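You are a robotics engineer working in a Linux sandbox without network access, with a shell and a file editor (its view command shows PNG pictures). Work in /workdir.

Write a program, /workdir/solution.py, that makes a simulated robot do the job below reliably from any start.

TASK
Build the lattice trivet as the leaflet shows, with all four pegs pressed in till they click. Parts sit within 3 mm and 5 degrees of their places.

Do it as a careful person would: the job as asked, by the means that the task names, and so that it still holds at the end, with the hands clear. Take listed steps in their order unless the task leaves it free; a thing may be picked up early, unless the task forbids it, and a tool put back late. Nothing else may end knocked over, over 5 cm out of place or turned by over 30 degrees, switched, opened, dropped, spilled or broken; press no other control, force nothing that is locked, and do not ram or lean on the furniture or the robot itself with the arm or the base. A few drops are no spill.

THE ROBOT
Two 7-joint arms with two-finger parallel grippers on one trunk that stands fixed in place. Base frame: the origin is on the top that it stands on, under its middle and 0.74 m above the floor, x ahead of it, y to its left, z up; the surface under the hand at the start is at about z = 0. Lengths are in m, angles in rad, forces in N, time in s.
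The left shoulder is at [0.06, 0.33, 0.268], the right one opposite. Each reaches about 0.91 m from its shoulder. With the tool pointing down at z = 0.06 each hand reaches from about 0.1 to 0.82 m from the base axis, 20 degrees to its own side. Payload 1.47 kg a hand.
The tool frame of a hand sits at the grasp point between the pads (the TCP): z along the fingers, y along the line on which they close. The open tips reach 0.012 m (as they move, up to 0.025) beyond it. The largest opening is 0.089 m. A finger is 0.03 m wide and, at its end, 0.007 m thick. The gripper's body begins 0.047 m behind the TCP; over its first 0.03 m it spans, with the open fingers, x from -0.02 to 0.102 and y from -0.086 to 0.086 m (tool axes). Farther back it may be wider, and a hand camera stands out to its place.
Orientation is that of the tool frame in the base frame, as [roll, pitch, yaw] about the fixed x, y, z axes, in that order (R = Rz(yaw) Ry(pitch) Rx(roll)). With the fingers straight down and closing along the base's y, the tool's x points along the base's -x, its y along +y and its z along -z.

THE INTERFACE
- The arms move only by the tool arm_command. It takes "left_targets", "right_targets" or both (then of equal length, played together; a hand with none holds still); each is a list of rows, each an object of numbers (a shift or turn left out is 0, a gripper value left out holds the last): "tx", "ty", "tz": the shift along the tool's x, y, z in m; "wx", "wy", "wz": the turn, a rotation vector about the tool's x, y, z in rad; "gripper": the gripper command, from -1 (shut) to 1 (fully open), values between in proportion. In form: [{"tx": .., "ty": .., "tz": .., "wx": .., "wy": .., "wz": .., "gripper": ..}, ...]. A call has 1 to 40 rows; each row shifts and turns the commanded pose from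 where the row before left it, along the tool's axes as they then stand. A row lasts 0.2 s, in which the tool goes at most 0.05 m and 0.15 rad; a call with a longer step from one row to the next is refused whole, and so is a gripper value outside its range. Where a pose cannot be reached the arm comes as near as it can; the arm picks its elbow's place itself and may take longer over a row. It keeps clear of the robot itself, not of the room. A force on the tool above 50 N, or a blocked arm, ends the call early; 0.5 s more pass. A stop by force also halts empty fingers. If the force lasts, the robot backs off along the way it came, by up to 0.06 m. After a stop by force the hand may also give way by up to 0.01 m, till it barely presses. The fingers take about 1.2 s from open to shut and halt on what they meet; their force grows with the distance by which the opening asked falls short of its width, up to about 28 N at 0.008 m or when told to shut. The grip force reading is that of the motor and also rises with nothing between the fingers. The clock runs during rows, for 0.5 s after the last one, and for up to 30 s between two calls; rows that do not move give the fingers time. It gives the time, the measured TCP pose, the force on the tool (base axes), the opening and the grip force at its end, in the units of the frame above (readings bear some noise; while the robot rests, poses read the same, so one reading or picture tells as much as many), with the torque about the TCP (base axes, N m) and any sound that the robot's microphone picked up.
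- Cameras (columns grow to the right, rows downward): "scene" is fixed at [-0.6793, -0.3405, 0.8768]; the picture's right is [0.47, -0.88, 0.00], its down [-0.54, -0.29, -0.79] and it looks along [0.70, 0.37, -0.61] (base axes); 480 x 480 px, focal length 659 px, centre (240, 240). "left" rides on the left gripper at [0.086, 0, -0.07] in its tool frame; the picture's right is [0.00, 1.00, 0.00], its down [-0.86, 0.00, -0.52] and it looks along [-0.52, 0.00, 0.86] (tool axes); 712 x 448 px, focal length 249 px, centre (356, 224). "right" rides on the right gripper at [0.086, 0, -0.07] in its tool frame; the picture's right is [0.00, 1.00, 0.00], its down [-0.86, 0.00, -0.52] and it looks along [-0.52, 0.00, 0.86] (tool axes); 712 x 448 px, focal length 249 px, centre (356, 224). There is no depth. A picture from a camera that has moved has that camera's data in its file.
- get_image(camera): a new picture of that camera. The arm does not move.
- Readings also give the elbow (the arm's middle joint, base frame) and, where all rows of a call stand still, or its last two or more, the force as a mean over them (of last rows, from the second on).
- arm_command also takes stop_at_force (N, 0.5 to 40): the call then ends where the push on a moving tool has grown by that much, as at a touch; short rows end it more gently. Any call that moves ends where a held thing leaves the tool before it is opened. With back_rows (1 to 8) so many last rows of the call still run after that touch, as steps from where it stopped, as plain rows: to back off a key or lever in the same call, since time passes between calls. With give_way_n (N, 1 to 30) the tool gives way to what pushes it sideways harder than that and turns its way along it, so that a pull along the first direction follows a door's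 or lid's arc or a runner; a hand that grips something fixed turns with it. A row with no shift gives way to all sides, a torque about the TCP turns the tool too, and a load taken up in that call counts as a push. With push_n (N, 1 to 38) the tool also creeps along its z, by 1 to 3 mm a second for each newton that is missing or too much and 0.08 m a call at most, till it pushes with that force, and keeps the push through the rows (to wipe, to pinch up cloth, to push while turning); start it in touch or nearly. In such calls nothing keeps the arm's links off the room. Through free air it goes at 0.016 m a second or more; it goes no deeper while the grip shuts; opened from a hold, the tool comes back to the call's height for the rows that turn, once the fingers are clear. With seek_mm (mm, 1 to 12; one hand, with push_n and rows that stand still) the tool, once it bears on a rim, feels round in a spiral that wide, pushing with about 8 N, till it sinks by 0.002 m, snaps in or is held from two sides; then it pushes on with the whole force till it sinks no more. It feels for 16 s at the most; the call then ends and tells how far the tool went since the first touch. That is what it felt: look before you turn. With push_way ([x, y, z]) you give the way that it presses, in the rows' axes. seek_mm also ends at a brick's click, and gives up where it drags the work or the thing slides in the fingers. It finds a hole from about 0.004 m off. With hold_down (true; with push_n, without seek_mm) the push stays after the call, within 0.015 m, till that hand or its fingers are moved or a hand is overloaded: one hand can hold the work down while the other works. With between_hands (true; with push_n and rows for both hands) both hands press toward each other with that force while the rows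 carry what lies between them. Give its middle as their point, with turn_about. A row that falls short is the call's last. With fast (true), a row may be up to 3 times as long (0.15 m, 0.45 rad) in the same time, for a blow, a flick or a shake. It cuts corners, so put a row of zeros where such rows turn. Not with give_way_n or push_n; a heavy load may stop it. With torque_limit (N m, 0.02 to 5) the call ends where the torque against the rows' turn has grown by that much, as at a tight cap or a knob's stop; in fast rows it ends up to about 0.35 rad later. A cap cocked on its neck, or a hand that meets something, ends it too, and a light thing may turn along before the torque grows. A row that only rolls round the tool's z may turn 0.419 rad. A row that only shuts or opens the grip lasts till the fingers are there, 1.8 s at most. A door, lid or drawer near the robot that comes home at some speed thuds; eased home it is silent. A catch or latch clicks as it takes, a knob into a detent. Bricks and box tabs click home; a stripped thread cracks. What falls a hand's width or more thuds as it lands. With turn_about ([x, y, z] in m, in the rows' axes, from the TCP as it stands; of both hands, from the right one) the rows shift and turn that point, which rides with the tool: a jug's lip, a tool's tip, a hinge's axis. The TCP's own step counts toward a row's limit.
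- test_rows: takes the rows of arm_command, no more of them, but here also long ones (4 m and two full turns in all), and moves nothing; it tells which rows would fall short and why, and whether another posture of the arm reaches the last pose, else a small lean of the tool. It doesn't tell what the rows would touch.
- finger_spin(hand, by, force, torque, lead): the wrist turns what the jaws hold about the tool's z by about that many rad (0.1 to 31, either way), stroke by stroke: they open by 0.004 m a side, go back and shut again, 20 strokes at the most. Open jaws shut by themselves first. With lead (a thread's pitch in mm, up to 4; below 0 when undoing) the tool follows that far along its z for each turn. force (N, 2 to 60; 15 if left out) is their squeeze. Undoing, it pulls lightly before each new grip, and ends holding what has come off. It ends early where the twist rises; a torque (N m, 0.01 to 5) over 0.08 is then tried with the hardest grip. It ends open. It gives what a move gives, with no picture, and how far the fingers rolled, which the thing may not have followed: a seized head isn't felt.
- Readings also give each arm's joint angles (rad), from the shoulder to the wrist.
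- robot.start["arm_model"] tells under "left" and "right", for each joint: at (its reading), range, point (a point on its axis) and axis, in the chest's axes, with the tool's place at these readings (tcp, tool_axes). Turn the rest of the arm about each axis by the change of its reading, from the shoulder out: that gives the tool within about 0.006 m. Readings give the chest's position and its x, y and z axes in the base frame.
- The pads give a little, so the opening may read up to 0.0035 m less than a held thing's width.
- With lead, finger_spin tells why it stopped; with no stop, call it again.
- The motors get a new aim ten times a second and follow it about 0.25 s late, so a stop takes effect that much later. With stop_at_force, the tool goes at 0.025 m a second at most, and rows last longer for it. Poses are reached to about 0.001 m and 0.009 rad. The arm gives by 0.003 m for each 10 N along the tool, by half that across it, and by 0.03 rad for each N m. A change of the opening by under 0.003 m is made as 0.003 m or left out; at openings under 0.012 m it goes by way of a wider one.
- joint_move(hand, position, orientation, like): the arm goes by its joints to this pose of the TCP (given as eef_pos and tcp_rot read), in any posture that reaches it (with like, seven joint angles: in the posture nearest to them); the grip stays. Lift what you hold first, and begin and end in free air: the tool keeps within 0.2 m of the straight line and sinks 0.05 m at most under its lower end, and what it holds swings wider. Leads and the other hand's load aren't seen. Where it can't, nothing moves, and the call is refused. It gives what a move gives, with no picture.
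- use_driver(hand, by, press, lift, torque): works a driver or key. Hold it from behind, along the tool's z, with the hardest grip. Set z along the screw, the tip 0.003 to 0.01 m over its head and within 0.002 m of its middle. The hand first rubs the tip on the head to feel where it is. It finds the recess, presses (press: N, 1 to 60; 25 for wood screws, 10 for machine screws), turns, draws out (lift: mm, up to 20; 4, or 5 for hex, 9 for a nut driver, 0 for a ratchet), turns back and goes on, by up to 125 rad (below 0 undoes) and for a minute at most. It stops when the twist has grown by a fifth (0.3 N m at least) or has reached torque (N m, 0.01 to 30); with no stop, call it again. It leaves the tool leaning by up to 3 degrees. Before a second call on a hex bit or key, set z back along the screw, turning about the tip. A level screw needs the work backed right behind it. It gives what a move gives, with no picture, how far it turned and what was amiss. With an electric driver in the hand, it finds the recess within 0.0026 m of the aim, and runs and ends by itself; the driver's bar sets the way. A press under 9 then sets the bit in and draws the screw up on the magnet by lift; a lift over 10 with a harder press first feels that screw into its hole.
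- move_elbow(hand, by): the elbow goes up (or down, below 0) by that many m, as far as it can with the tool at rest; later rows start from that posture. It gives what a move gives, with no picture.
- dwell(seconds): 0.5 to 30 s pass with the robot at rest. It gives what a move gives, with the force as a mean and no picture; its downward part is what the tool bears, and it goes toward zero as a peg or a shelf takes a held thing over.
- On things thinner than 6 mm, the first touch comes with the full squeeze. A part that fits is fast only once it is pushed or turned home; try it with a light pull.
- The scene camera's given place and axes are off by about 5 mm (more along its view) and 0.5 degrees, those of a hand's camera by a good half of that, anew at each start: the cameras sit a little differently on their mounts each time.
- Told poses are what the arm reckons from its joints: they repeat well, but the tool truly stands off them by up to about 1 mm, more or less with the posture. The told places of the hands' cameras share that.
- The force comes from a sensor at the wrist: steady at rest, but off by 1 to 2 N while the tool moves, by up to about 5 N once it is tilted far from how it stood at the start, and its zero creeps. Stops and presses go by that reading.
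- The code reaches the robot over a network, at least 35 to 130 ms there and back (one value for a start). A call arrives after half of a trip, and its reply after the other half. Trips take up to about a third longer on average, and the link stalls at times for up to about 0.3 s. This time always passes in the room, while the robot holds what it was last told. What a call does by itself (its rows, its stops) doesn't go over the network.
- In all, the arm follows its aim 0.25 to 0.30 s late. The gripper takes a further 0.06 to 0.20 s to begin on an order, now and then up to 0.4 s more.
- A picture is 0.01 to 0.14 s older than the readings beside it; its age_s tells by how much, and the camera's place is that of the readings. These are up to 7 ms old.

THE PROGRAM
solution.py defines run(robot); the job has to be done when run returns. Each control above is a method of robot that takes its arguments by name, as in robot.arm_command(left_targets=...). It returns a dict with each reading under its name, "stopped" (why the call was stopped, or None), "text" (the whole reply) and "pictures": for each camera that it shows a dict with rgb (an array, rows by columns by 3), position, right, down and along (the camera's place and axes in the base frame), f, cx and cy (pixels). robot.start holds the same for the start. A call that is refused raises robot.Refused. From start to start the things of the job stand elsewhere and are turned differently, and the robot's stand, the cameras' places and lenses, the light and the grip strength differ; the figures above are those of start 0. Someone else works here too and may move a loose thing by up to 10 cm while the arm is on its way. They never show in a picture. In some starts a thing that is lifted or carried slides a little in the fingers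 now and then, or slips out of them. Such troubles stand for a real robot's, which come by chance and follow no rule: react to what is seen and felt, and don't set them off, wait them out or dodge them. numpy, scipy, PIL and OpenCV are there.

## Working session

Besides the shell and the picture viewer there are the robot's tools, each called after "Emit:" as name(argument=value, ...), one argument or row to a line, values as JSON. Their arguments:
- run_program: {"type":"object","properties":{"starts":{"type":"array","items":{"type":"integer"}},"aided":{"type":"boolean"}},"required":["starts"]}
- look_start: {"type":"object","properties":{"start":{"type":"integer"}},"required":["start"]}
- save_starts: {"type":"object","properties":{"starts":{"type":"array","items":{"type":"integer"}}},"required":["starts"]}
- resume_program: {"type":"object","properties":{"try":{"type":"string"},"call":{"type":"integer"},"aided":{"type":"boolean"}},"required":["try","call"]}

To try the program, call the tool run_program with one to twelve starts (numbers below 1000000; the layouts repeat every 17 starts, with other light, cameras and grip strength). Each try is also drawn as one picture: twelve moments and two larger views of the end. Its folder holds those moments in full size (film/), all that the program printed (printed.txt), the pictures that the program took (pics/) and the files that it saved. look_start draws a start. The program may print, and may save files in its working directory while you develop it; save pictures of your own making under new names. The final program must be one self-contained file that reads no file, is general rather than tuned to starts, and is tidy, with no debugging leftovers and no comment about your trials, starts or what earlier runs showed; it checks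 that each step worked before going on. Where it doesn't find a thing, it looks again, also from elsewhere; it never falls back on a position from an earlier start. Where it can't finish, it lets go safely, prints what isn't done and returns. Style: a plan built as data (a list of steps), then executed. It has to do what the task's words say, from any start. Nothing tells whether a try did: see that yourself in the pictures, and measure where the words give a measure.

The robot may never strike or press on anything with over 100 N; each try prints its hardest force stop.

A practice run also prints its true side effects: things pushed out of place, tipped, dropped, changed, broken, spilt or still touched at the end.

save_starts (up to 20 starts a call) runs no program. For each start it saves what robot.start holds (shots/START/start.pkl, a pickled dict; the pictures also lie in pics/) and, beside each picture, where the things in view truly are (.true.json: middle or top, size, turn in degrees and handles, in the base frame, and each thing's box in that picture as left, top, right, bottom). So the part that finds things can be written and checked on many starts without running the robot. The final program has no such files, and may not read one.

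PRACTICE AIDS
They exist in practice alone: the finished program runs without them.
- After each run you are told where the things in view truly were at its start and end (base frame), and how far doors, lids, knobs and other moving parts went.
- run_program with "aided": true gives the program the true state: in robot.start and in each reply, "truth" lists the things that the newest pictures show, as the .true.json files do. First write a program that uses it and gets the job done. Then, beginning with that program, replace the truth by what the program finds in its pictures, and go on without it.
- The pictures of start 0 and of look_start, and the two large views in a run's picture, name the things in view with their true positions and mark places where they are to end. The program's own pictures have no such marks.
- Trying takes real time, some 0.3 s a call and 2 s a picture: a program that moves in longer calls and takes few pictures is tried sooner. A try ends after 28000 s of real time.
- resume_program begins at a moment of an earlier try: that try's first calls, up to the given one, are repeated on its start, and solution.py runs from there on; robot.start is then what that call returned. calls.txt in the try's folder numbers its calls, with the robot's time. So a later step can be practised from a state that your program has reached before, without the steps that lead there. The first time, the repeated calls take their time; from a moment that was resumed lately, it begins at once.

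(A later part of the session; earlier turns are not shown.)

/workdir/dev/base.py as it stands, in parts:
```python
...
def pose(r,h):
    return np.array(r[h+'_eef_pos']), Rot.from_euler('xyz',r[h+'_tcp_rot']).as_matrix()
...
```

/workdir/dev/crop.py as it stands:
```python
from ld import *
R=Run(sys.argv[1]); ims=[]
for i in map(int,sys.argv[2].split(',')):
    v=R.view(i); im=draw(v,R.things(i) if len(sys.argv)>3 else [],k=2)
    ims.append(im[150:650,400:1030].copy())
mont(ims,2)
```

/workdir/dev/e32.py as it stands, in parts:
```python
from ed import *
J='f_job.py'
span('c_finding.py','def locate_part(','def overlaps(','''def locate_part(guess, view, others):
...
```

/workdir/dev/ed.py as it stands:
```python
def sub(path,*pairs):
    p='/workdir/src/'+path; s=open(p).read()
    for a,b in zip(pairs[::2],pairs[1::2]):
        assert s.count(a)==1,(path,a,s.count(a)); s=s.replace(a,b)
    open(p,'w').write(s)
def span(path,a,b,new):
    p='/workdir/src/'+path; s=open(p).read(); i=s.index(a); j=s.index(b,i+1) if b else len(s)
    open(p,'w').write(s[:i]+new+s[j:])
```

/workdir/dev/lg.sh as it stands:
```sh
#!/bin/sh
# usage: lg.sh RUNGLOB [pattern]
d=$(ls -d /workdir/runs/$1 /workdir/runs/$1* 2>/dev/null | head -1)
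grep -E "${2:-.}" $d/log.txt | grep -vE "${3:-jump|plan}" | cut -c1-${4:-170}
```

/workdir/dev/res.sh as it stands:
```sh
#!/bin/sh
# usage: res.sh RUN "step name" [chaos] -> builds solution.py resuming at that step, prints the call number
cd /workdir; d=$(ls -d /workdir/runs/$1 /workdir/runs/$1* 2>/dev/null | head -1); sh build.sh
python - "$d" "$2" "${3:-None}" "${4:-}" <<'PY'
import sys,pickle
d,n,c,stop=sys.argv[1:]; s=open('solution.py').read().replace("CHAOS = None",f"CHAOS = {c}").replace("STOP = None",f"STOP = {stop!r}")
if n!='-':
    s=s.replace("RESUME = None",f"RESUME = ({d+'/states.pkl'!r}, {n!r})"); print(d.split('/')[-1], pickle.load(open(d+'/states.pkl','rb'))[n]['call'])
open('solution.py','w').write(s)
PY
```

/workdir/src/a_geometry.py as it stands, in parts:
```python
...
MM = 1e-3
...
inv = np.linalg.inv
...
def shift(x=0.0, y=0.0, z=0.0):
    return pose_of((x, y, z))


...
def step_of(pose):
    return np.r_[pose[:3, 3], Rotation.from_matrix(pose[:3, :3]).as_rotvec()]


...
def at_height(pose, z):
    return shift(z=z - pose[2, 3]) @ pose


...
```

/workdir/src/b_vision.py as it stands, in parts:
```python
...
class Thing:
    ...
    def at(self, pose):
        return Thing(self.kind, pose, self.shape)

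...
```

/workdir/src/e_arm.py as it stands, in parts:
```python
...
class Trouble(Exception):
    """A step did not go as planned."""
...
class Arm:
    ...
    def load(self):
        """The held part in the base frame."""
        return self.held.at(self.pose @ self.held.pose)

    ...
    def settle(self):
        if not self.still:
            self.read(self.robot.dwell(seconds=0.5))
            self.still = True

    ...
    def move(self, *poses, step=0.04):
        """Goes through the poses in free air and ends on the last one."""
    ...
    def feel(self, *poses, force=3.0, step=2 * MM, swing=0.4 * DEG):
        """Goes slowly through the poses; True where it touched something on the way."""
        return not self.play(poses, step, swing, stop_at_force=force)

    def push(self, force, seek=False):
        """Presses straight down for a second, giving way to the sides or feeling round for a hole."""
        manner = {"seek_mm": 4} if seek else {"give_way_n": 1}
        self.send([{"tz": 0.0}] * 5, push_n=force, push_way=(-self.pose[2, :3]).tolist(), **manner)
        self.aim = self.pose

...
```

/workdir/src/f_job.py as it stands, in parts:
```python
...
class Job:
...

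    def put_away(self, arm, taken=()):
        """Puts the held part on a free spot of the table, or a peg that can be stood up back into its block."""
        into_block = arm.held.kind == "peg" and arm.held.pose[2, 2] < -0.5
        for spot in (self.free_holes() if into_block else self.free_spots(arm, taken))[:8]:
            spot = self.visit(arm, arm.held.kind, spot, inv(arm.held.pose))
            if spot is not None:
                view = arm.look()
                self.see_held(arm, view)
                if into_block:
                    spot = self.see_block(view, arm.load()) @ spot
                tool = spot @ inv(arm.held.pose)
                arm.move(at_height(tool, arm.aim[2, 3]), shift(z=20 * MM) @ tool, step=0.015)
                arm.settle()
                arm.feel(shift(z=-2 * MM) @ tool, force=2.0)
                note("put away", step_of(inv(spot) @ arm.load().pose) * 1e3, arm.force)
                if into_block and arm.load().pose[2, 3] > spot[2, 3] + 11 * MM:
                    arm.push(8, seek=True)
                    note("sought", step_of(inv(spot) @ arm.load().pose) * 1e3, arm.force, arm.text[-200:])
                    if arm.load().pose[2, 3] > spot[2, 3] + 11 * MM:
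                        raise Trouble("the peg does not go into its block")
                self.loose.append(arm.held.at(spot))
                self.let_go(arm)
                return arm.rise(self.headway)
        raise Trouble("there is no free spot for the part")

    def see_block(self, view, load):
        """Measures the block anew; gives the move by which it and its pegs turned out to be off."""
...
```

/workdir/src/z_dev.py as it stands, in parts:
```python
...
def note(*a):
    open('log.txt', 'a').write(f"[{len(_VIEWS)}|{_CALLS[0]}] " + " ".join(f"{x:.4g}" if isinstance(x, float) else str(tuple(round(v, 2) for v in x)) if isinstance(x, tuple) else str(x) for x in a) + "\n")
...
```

```bash
cd /workdir && sh dev/lg.sh 044 'STEP|CHAOS|hole|TROUBLE|met|plan|sweep|hunt|Error' 'in place|STEP press|plan ..0\.' 150 | head -60
```

```text
[0|421] STEP lay keeper 1
[0|421] plan [(6.0, 'l', 0, 0, False), (6.1, 'l', 0, 0, False), (7.0, 'l', -32, 0, False), (7.1, 'l', -32, 0, False)]
[2|446] CHAOS [210.81  -0.23  29.28]
[2|449] TROUBLE chaos
[2|449] STEP recover0
[14|489] hunt keeper 0.9816 0 [210.21  -1.67   4.75] 3.334 T[ 1. -0.  0.] tilt 0
[17|498] hunt keeper 0.9739 0 [210.13  -1.57   4.56] 2.826 T[ 0. -0.  0.] tilt 0
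[17|498] STEP clear up0
[17|498] STEP lay keeper 1
[17|498] plan [(10.2, 'l', -32, 0, False), (10.2, 'l', -62, 0, True), (10.6, 'l', 62, 0, True), (10.6, 'l', 32, 0, False)]
[20|543] plan [(4.2, 'l', 0, 0, False), (4.3, 'l', 0, 0, False), (4.8, 'r', -32, 0, False), (5.0, 'r', 0, 0, False)]
[25|583] STEP lay keeper 2
[25|583] plan []
[25|592] sweep 0.2013 True [208.05  -4.72  34.05] [185.62 -37.84  34.05] [185.5 -39.3  34.7] [-2.2  0.4  5.8]
[25|592] TROUBLE the part had to be pushed free
[25|592] STEP recover1
[37|633] hunt keeper 0.9453 0 [193.29 -28.63   5.12] 0.8515 T[-1.  0. -0.] tilt 0
[40|642] hunt keeper 0.9424 0 [192.89 -28.92   4.49] 1.508 T[ 0. -1.  1.] tilt 0
[40|642] STEP clear up1
[40|642] STEP lay keeper 2
[40|642] plan [(2.2, 'r', 0, 0, False), (3.2, 'r', 0, 0, False), (3.3, 'r', -32, 0, False), (3.7, 'l', 0, 0, False)]
[42|662] CHAOS [181.59 151.66  17.44]
[42|665] TROUBLE chaos
[42|665] STEP recover2
[54|705] hunt keeper 0.9355 0 [179.91 152.97   5.86] 2.268 T[-0.  0. -1.] tilt 0
[57|714] hunt keeper 0.9168 0 [179.98 152.88   5.96] 0.8693 T[ 0.  0. -1.] tilt 0
[57|714] STEP clear up2
[57|714] STEP lay keeper 2
[57|714] plan []
[57|727] sweep 0.2001 True [176.52 154.98  33.84] [141.28 173.91  33.84] [142.4 175.1  34.2] [ 1.8 -1.6  5.9]
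[57|727] TROUBLE the part had to be pushed free
[57|727] STEP recover3
[69|768] hunt keeper 0.9776 0 [148.65 172.43   5.37] 4.788 T[ 1.  1. -0.] tilt 0
[72|777] hunt keeper 0.9703 0 [148.74 172.08   6.04] 2.654 T[ 1.  1. -1.] tilt 0
[72|777] STEP clear up3
[72|777] STEP lay keeper 2
[72|777] plan [(2.8, 'r', 0, 0, False), (2.9, 'r', 0, 0, False), (3.9, 'r', -32, 0, False), (4.3, 'r', 32, 0, False)]
[77|821] STEP start peg 1
[81|846] hole 1.835 [ 0.05 -0.35 26.   -0.    0.   -0.  ] (1.0, 64) 0.9178
[81|855] STEP start peg 2
[85|879] hole 1.909 [ 0.19 -0.27 26.    0.    0.   -0.  ] (1.0, 64) 0.6107
[85|889] STEP start peg 3
[89|917] hole 1.688 [ 1.03  0.63 26.   -0.    0.    0.  ] (1.0, 64) 0.9597
[89|927] STEP start peg 4
[91|947] TROUBLE the right arm stopped (right hand): the held thing left the tool; the commanded pose is now the measured one
[91|947] STEP recover4
[103|986] hunt peg 0.8666 0 [343.63  -4.85   8.61] 73.09 T[ 3. -0. -0.] tilt 76
[106|995] hunt peg 0.8166 0 [343.75  -4.61   8.34] 75.53 T[ 2. -0. -0.] tilt 76
[106|995] STEP clear up4
[106|995] plan [(4.1, 'l', -21, 80, True), (4.6, 'r', -21, 80, True), (5.1, 'l', -20, 80, True), (5.6, 'r', -20, 80, True)]
[109|1026] plan [(4.3, 'l', -23, 80, True), (5.6, 'r', -23, 80, True)]
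[110|1032] TROUBLE the part is not where it was
[110|1032] STEP recover5
[122|1074] hunt peg 0.9247 0 [210.83 -19.94   6.44] 80.35 T[ 0. -0. -0.] tilt 77
[125|1083] hunt peg 0.848 0 [210.43 -19.3    7.45] 75.97 T[ 1. -1. -1.] tilt 77
[125|1083] STEP clear up5
[125|1083] plan [(3.0, 'r', -22, 45, True), (4.7, 'l', -23, 80, True), (4.8, 'l', -22, 45, True), (4.9, 'r', -23, 80, True)]
[128|1114] STEP start peg 4
[129|1129] TROUBLE the right arm stopped in row 4 (right hand): the held thing left the tool; the commanded pose is now the measured one
[129|1129] STEP recover6
```

```bash
cd /workdir && grep -E "!" runs/044*/log.txt | cut -c1-200; sh dev/lg.sh 044 '.' 'in place|frame|plan|stray|refind' 170 | awk '/^\[89\|927/{p=1} p{print; n++} n>12{exit}'; sh dev/lg.sh 044 '.' 'in place|frame|plan|stray|refind|jump' 170 | awk '/^\[128\|1114/{p=1} p{print; n++} n>32{exit}'; grep -n -i "force" runs/044*/calls.txt | grep -vi "stop_at_force" | head -5 | cut -c1-250
```

```text
[91|946]    ! joint_move  {'heard': 'thud'}
[91|947]    ! joint_move stopped (right hand): the held thing left the tool; the commanded pose is now the measured one 
[128|1112]    ! arm_command stopped in row 5 (right hand): the force on the tool passed its limit at 50 N (the readings are from after the {'the right tool went since the first touch': [-0.0056, -0.00
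[129|1129]    ! arm_command stopped in row 4 (right hand): the held thing left the tool; the commanded pose is now the measured one 
[152|1266]    ! arm_command  {'heard': 'snap'}
[153|1285]    ! arm_command  {'heard': 'snap'}
[154|1305]    ! arm_command  {'heard': 'snap'}
[155|1325]    ! arm_command  {'heard': 'snap'}
[89|927] STEP start peg 4
[89|930] jump right [ 0.22 -0.01  0.15] [ 1.49 -0.27 -0.39  2.55 -0.12  0.85  0.19] 0.01216
[89|931] jump right [ 0.27 -0.02  0.17] [ 0.67 -0.27  0.29  2.49  0.09  0.91 -1.51] 0.00567
[89|932] jump right [ 0.34 -0.09  0.11] [ 0.52 -0.15  0.18  2.59  0.04  0.71 -1.73] 0.03993
[90|936] see peg 1 [-0.21 -1.25 -0.   -0.01 -0.    0.  ] 5.342
[90|941] grip 14.8 [-0.2  -0.18 -0.38  0.59  4.   -0.14]
[91|944] held (0.98, 50) [-0.23 -0.14 -0.09  0.78 -0.54  0.  ] 14.8 T[ 1.  0. -1.] tilt 0
[91|946]    ! joint_move  {'heard': 'thud'}
[91|946] jump right [ 0.41 -0.02  0.17] [ 0.77  0.05 -0.05  2.16  0.01  0.93 -1.69] 0.2122
[91|947]    ! joint_move stopped (right hand): the held thing left the tool; the commanded pose is now the measured one 
[91|947] jump right [0.25 0.21 0.1 ] [ 1.25  0.45 -0.01  1.81  0.    0.87  0.23] 1.908
[91|947] TROUBLE the right arm stopped (right hand): the held thing left the tool; the commanded pose is now the measured one
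[91|947] STEP recover4
[128|1114] STEP start peg 4
[129|1123] see peg 0.6939 [ 1.44  1.41  0.    0.02 -0.   -0.  ] 3.923
[129|1128] grip 15.6 [-0.08 -0.33 -0.2  -0.59  0.   -1.55]
[129|1129]    ! arm_command stopped in row 4 (right hand): the held thing left the tool; the commanded pose is now the measured one 
[129|1129] TROUBLE the right arm stopped in row 4 (right hand): the held thing left the tool; the commanded pose is now the measured one
[129|1129] STEP recover6
[138|1161] no way left 15.3 [ 0.31 -0.13  0.18]
[138|1161] no way left 15.3 [ 0.31 -0.13  0.18]
[138|1161] no way left 15.3 [ 0.31 -0.13  0.18]
[141|1172] hunt peg 0.7854 0 [ 351.07 -161.81    7.26] 73.31 T[ 1. -1.  0.] tilt 76
[144|1183] hunt peg 0.6389 0 [ 351.04 -161.77    6.2 ] 74.76 T[ 0. -1.  0.] tilt 76
[144|1183] found True {} ['peg']
[144|1183] STEP clear up6
[145|1192] see peg 0.4688 [-0.53 -0.12 -1.85 -4.25  0.35 -0.  ] 2.28
[145|1197] grip 14.4 [ 0.6  -0.01  0.72 -3.3   0.68  2.93]
[146|1200] held (0.68, 62) [ 0.1  -0.12  0.31 -0.32 -0.1   0.  ] 14.4 T[ 0. -1.  1.] tilt 78
[147|1208] held (0.69, 62) [ 0.17 -0.1  -0.08  0.26  0.34 -0.  ] 14.4 T[3. 0. 1.] tilt 3
[147|1208] block 0.9412 [ 0.77  0.37 -0.45  0.18  0.98  2.4 ]
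[147|1211] put away [-0.35  0.2   7.73  0.98  1.53  3.6 ] [ 0.3 -0.1  0.8]
[147|1213] STEP start peg 4
[148|1221] see peg 1 [0.16 1.36 0.   0.   0.   0.  ] 4.094
[148|1226] grip 14.8 [-0.16 -0.1   0.47 -1.59  0.   -1.29]
[149|1229] held (0.98, 50) [ 0.16 -0.27  0.18 -0.08  1.57  0.  ] 14.8 T[-0.  0. -0.] tilt 1
[150|1236] held (1.0, 49) [-0.06 -0.    0.08 -0.3   0.67  0.  ] 14.8 T[0. 0. 0.] tilt 1
[151|1239] held (0.98, 50) [-0.08  0.    0.06  0.01  0.79 -0.  ] 14.8 T[ 0.  0. -1.] tilt 0
[151|1240] hole 1.816 [ 0.55  0.93 26.   -0.    0.   -0.  ] (1.0, 64) 0.6827
[151|1243] entered [ 0.2 -1.1  1.3] [-0.58 -0.5  14.74  2.2   1.8   3.03]
[151|1244] pushed 8 False [ 0.2 -0.9  5.9] [-0.71 -0.53 12.94  2.19  7.8   3.03] 
[151|1245] pushed 11 False [ 0.  -2.7  8.5] [-0.94 -0.55  7.04  2.19  7.8   3.03] 
[151|1250] STEP press in peg 1
[152|1262] press 8 6.678 [-0.4 -2.2 10.3]
[152|1263] press 13 5.978 [ 0.4  0.  11.1]
[152|1264] press 17 5.478 [ 0.3 -1.9 17.5]
```

```bash
cd /workdir && grep -E "^\[12[5-8]\|" runs/044*/log.txt | grep -vE "stray|in place|jump|hunt" | cut -c1-260 | tail -14; cd dev; python crop.py 044 125,126,127,128 x
```

```text
[125|1083] found True {} ['peg']
[125|1083] STEP clear up5
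[125|1083] plan [(3.0, 'r', -22, 45, True), (4.7, 'l', -23, 80, True), (4.8, 'l', -22, 45, True), (4.9, 'r', -23, 80, True)]
[126|1090] see peg 0.5505 [-0.5  -0.36 -1.75  1.07  0.38 -0.  ] 3.875
[126|1095] grip 14.4 [-0.38  0.21 -0.07 -0.37 -1.97 -4.88]
[127|1098] held (0.61, 64) [-0.36 -0.36  0.09 -0.07 -0.15 -0.  ] 14.4 T[2. 0. 1.] tilt 77
[127|1101] refused it found no way there; nothing moved
[128|1108] held (0.71, 62) [-0.58 -0.02  0.63 -0.36  0.59 -0.  ] 14.4 T[3. 1. 0.] tilt 1
[128|1108] block 0.978 [ 0.27 -0.25 -0.15 -2.47 -4.02  3.51]
[128|1111] put away [ 0.2   0.69 14.06  0.22 -1.06  2.29] [0.6 0.  0.2]
[128|1112]    ! arm_command stopped in row 5 (right hand): the force on the tool passed its limit at 50 N (the readings are from after the {'the right tool went since the first touch': [-0.0056, -0.0044, -0.004]}
[128|1112] sought [ -4.94  -4.99   9.73 -18.11  -7.97 -42.21] [0.5 0.2 0.4] ]]
[128|1114] STEP start peg 4
[128|1114] plan [(0.0, 'r', 0, 0, False), (0.0, 'r', 0, 0, False), (0.1, 'r', 0, 0, False), (2.3, 'r', -7, 20, False)]
```

View /workdir/dev/z.png

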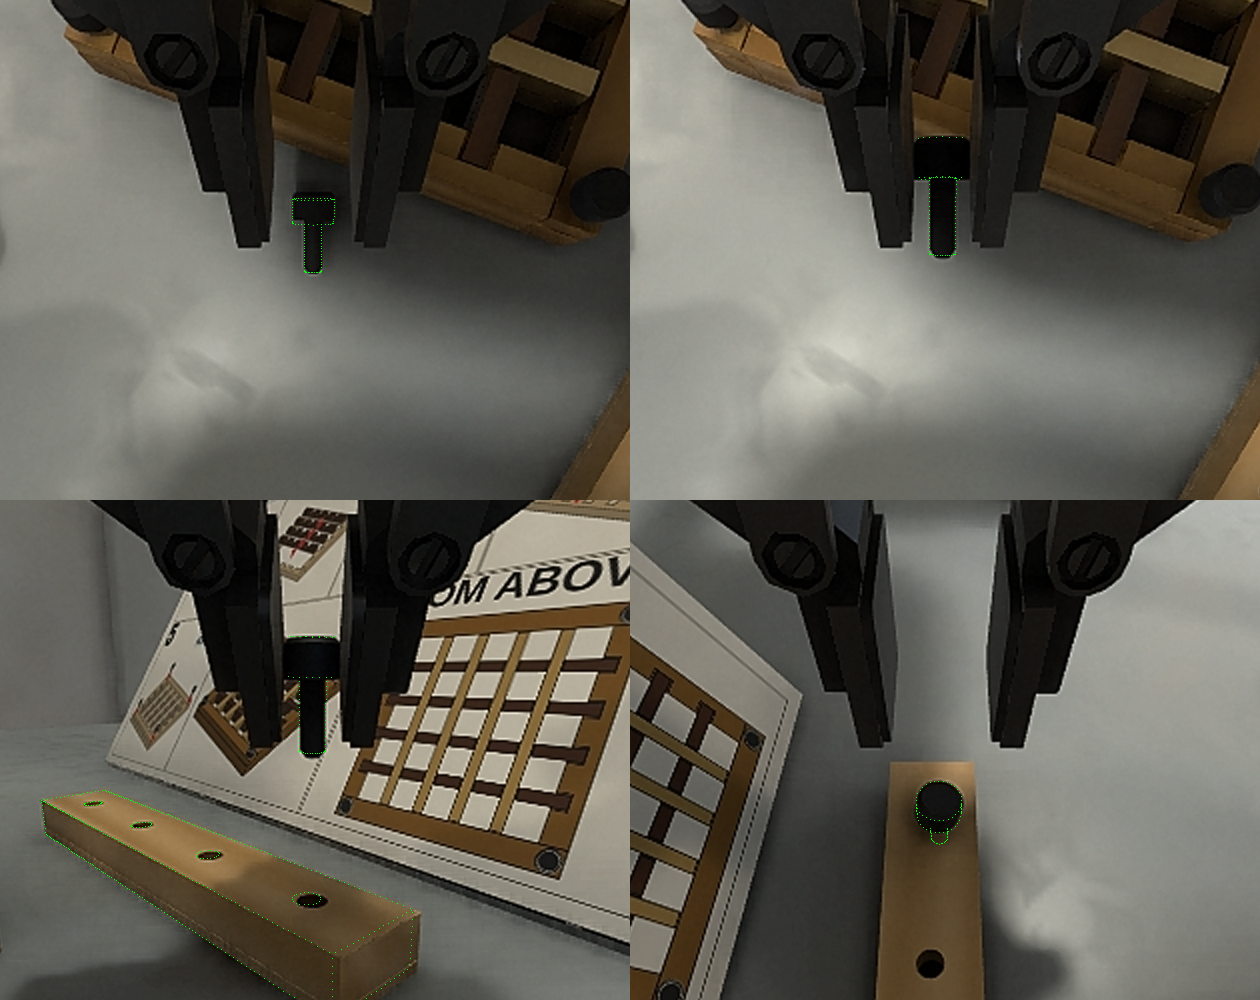

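```bash
cd /workdir/dev && python - <<'E'
from ed import *
span('f_job.py','''                if into_block:
                    spot = self.see_block''','''                self.loose.append(arm.held.at(spot))''','''                if into_block:
                    spot = self.see_block(view, arm.load()) @ spot
                    self.stand_in_block(arm, spot)
                else:
                    self.lower_onto(arm, spot)
''')
sub('f_job.py','''    def put_away(self''','''    def lower_onto(self, arm, spot):
        """Lowers the held part gently toward a pose; gives by how much it stopped above it."""
        tool = spot @ inv(arm.held.pose)
        arm.move(at_height(arm.aim, max(arm.aim[2, 3], tool[2, 3] + 20 * MM)), step=0.015)
        arm.move(at_height(tool, arm.aim[2, 3]), shift(z=20 * MM) @ tool, step=0.015)
        arm.settle()
        arm.feel(shift(z=-2 * MM) @ tool, force=2.0)
        note("put away", step_of(inv(spot) @ arm.load().pose) * 1e3, arm.force)
        return arm.load().pose[2, 3] - spot[2, 3]

    def stand_in_block(self, arm, spot):
        """Feels for the hole along the line on which the camera judges a held peg least well, then pushes it in."""
        if all(self.lower_onto(arm, spot @ shift(x * MM)) > 12.5 * MM for x in (0, -2, 2, -4, 4)):
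            raise Trouble("the peg does not go into its block")
        if arm.load().pose[2, 3] > spot[2, 3] + 3 * MM:
            arm.push(6)
            note("pushed", step_of(inv(spot) @ arm.load().pose) * 1e3, arm.force)

    def put_away(self''')
E
grep -n "def put_away" -A20 ../src/f_job.py | cut -c1-150; cd ..; cp -r src old/src7; sh dev/res.sh 039_start42 "start peg 1" "dict(peg=.6)"
```

```text
632:    def put_away(self, arm, taken=()):
633-        """Puts the held part on a free spot of the table, or a peg that can be stood up back into its block."""
634-        into_block = arm.held.kind == "peg" and arm.held.pose[2, 2] < -0.5
635-        for spot in (self.free_holes() if into_block else self.free_spots(arm, taken))[:8]:
636-            spot = self.visit(arm, arm.held.kind, spot, inv(arm.held.pose))
637-            if spot is not None:
638-                view = arm.look()
639-                self.see_held(arm, view)
640-                if into_block:
641-                    spot = self.see_block(view, arm.load()) @ spot
642-                    self.stand_in_block(arm, spot)
643-                else:
644-                    self.lower_onto(arm, spot)
645-                self.loose.append(arm.held.at(spot))
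646-                self.let_go(arm)
647-                return arm.rise(self.headway)
648-        raise Trouble("there is no free spot for the part")
649-
650-    def see_block(self, view, load):
651-        """Measures the block anew; gives the move by which it and its pegs turned out to be off."""
652-        block = next(thing for thing in self.loose if thing.kind == "block")
039_start42 542
```

Emit:
resume_program(
  try="039_start42",
  call=542,
  aided=true,
)

```text
start 42: the program ran to its end; ended at 1273 s after 383 calls; force stops 0; side effects: none; picture: runs/045_start42/film.png
truly, at the start (base frame, m): trivet frame middle [0.27, 0.091, 0.013], turned -122.0 degrees; dark slat middle [0.331, 0.252, 0.01], turned -32.0 degrees; pale slat middle [0.175, -0.018, 0.01], turned -46.0 degrees; dark slat middle [0.405, 0.274, 0.01], turned -48.0 degrees; pale slat middle [0.148, -0.049, 0.01], turned -45.0 degrees; dark slat middle [0.495, 0.253, 0.01], turned -44.0 degrees; pale slat middle [0.115, -0.09, 0.01], turned -44.0 degrees; dark slat middle [0.537, 0.261, 0.01], turned -42.0 degrees; pale slat middle [0.101, -0.161, 0.01], turned -39.0 degrees; keeper bar middle [0.636, 0.249, 0.005], turned -32.0 degrees; keeper bar middle [0.064, -0.218, 0.005], turned -47.0 degrees; black peg middle [0.406, -0.021, 0.019], turned -132.0 degrees; black peg middle [0.372, -0.058, 0.019], turned -132.0 degrees; black peg middle [0.339, -0.095, 0.019], turned -132.0 degrees; black peg middle [0.305, -0.132, 0.019], turned -132.0 degrees; lattice trivet leaflet middle [0.521, -0.15, 0.133], turned -135.0 degrees
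truly, at the end (base frame, m): trivet frame middle [0.273, 0.089, 0.013], turned -122.0 degrees; dark slat middle [0.313, 0.064, 0.016], turned -122.0 degrees; pale slat middle [0.247, 0.049, 0.016], turned -32.0 degrees; dark slat middle [0.286, 0.081, 0.016], turned -122.0 degrees; pale slat middle [0.264, 0.076, 0.016], turned -32.0 degrees; dark slat middle [0.259, 0.098, 0.016], turned -122.0 degrees; pale slat middle [0.281, 0.103, 0.016], turned -32.0 degrees; dark slat middle [0.232, 0.115, 0.016], turned -122.0 degrees; pale slat middle [0.298, 0.13, 0.016], turned 148.0 degrees; keeper bar middle [0.346, 0.044, 0.021], turned -122.0 degrees; keeper bar middle [0.203, 0.141, 0.021], turned -122.0 degrees; black peg middle [0.391, 0.116, 0.027], turned -122.0 degrees; black peg middle [0.3, -0.029, 0.028], turned -122.0 degrees; black peg middle [0.338, -0.095, 0.019], turned -132.0 degrees; black peg middle [0.237, -0.008, 0.008], turned -112.0 degrees; lattice trivet leaflet middle [0.521, -0.15, 0.133], turned -135.0 degrees
start peg 3: chaos
start peg 3: chaos
clear up: no hand can carry the part
clear up: no hand can carry the part
clear up: no hand can carry the part
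clear up: no hand can carry the part
Not done: clear up, start peg 3, start peg 4, press in peg 1, press in peg 2, press in peg 3, press in peg 4, check the trivet, stand back
real 747 views 75 MB 378 cpu 202
```

```bash
cd /workdir && sh dev/lg.sh 045 'STEP|CHAOS|TROUBLE|met|sweep|hunt|Error|put away|pushed|!' 'in place|STEP press|plan ..0\.|snap|pushed (8|11|14) ' 150 | head -70
```

```text
[0|544] STEP start peg 1
[4|577] STEP start peg 2
[8|611] STEP start peg 3
[10|630] CHAOS peg 0.2385 -10.99 [272.88 -88.08  76.57]
[10|632] TROUBLE chaos
[10|632] STEP recover0
[22|673] hunt peg 0.832 0 [ 229.55 -105.89   10.28] 92.89 T[ 2. -0. -0.] tilt 90
[25|683] hunt peg 0.8299 0 [ 229.39 -105.48    9.32] 89.9 T[ 1. -0. -1.] tilt 90
[25|683] STEP clear up0
[28|713] put away [-0.91  0.07 14.04 -2.41  0.47  3.2 ] [-0.1 -0.2  0.1]
[28|717] put away [-0.27 -0.21  7.84 -2.41  0.47  3.2 ] [ 0.  -0.1 -0.1]
[28|718] pushed [-3.45  0.37  6.69 -0.26 -1.51  4.32] [-1.6  0.   6.2]
[28|725] STEP lay keeper 2
[31|763] STEP start peg 3
[33|782] CHAOS peg 0.8678 -10.38 [178.57  33.24  76.45]
[33|784] TROUBLE chaos
[33|784] STEP recover1
[45|825] hunt peg 0.8068 0 [236.75  -7.1    9.28] 91.98 T[ 1.  1. -1.] tilt 90
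[48|834] hunt peg 0.7666 0 [236.18  -7.25   9.06] 91.12 T[ 1.  0. -1.] tilt 90
[48|834] STEP clear up1
[48|834] TROUBLE no hand can carry the part
[48|834] STEP recover2
[57|866] STEP clear up2
[57|866] TROUBLE no hand can carry the part
[57|866] STEP recover3
[66|895] STEP clear up3
[66|895] TROUBLE no hand can carry the part
[66|895] STEP recover4
[75|924] STEP clear up4
[75|924] TROUBLE no hand can carry the part
```

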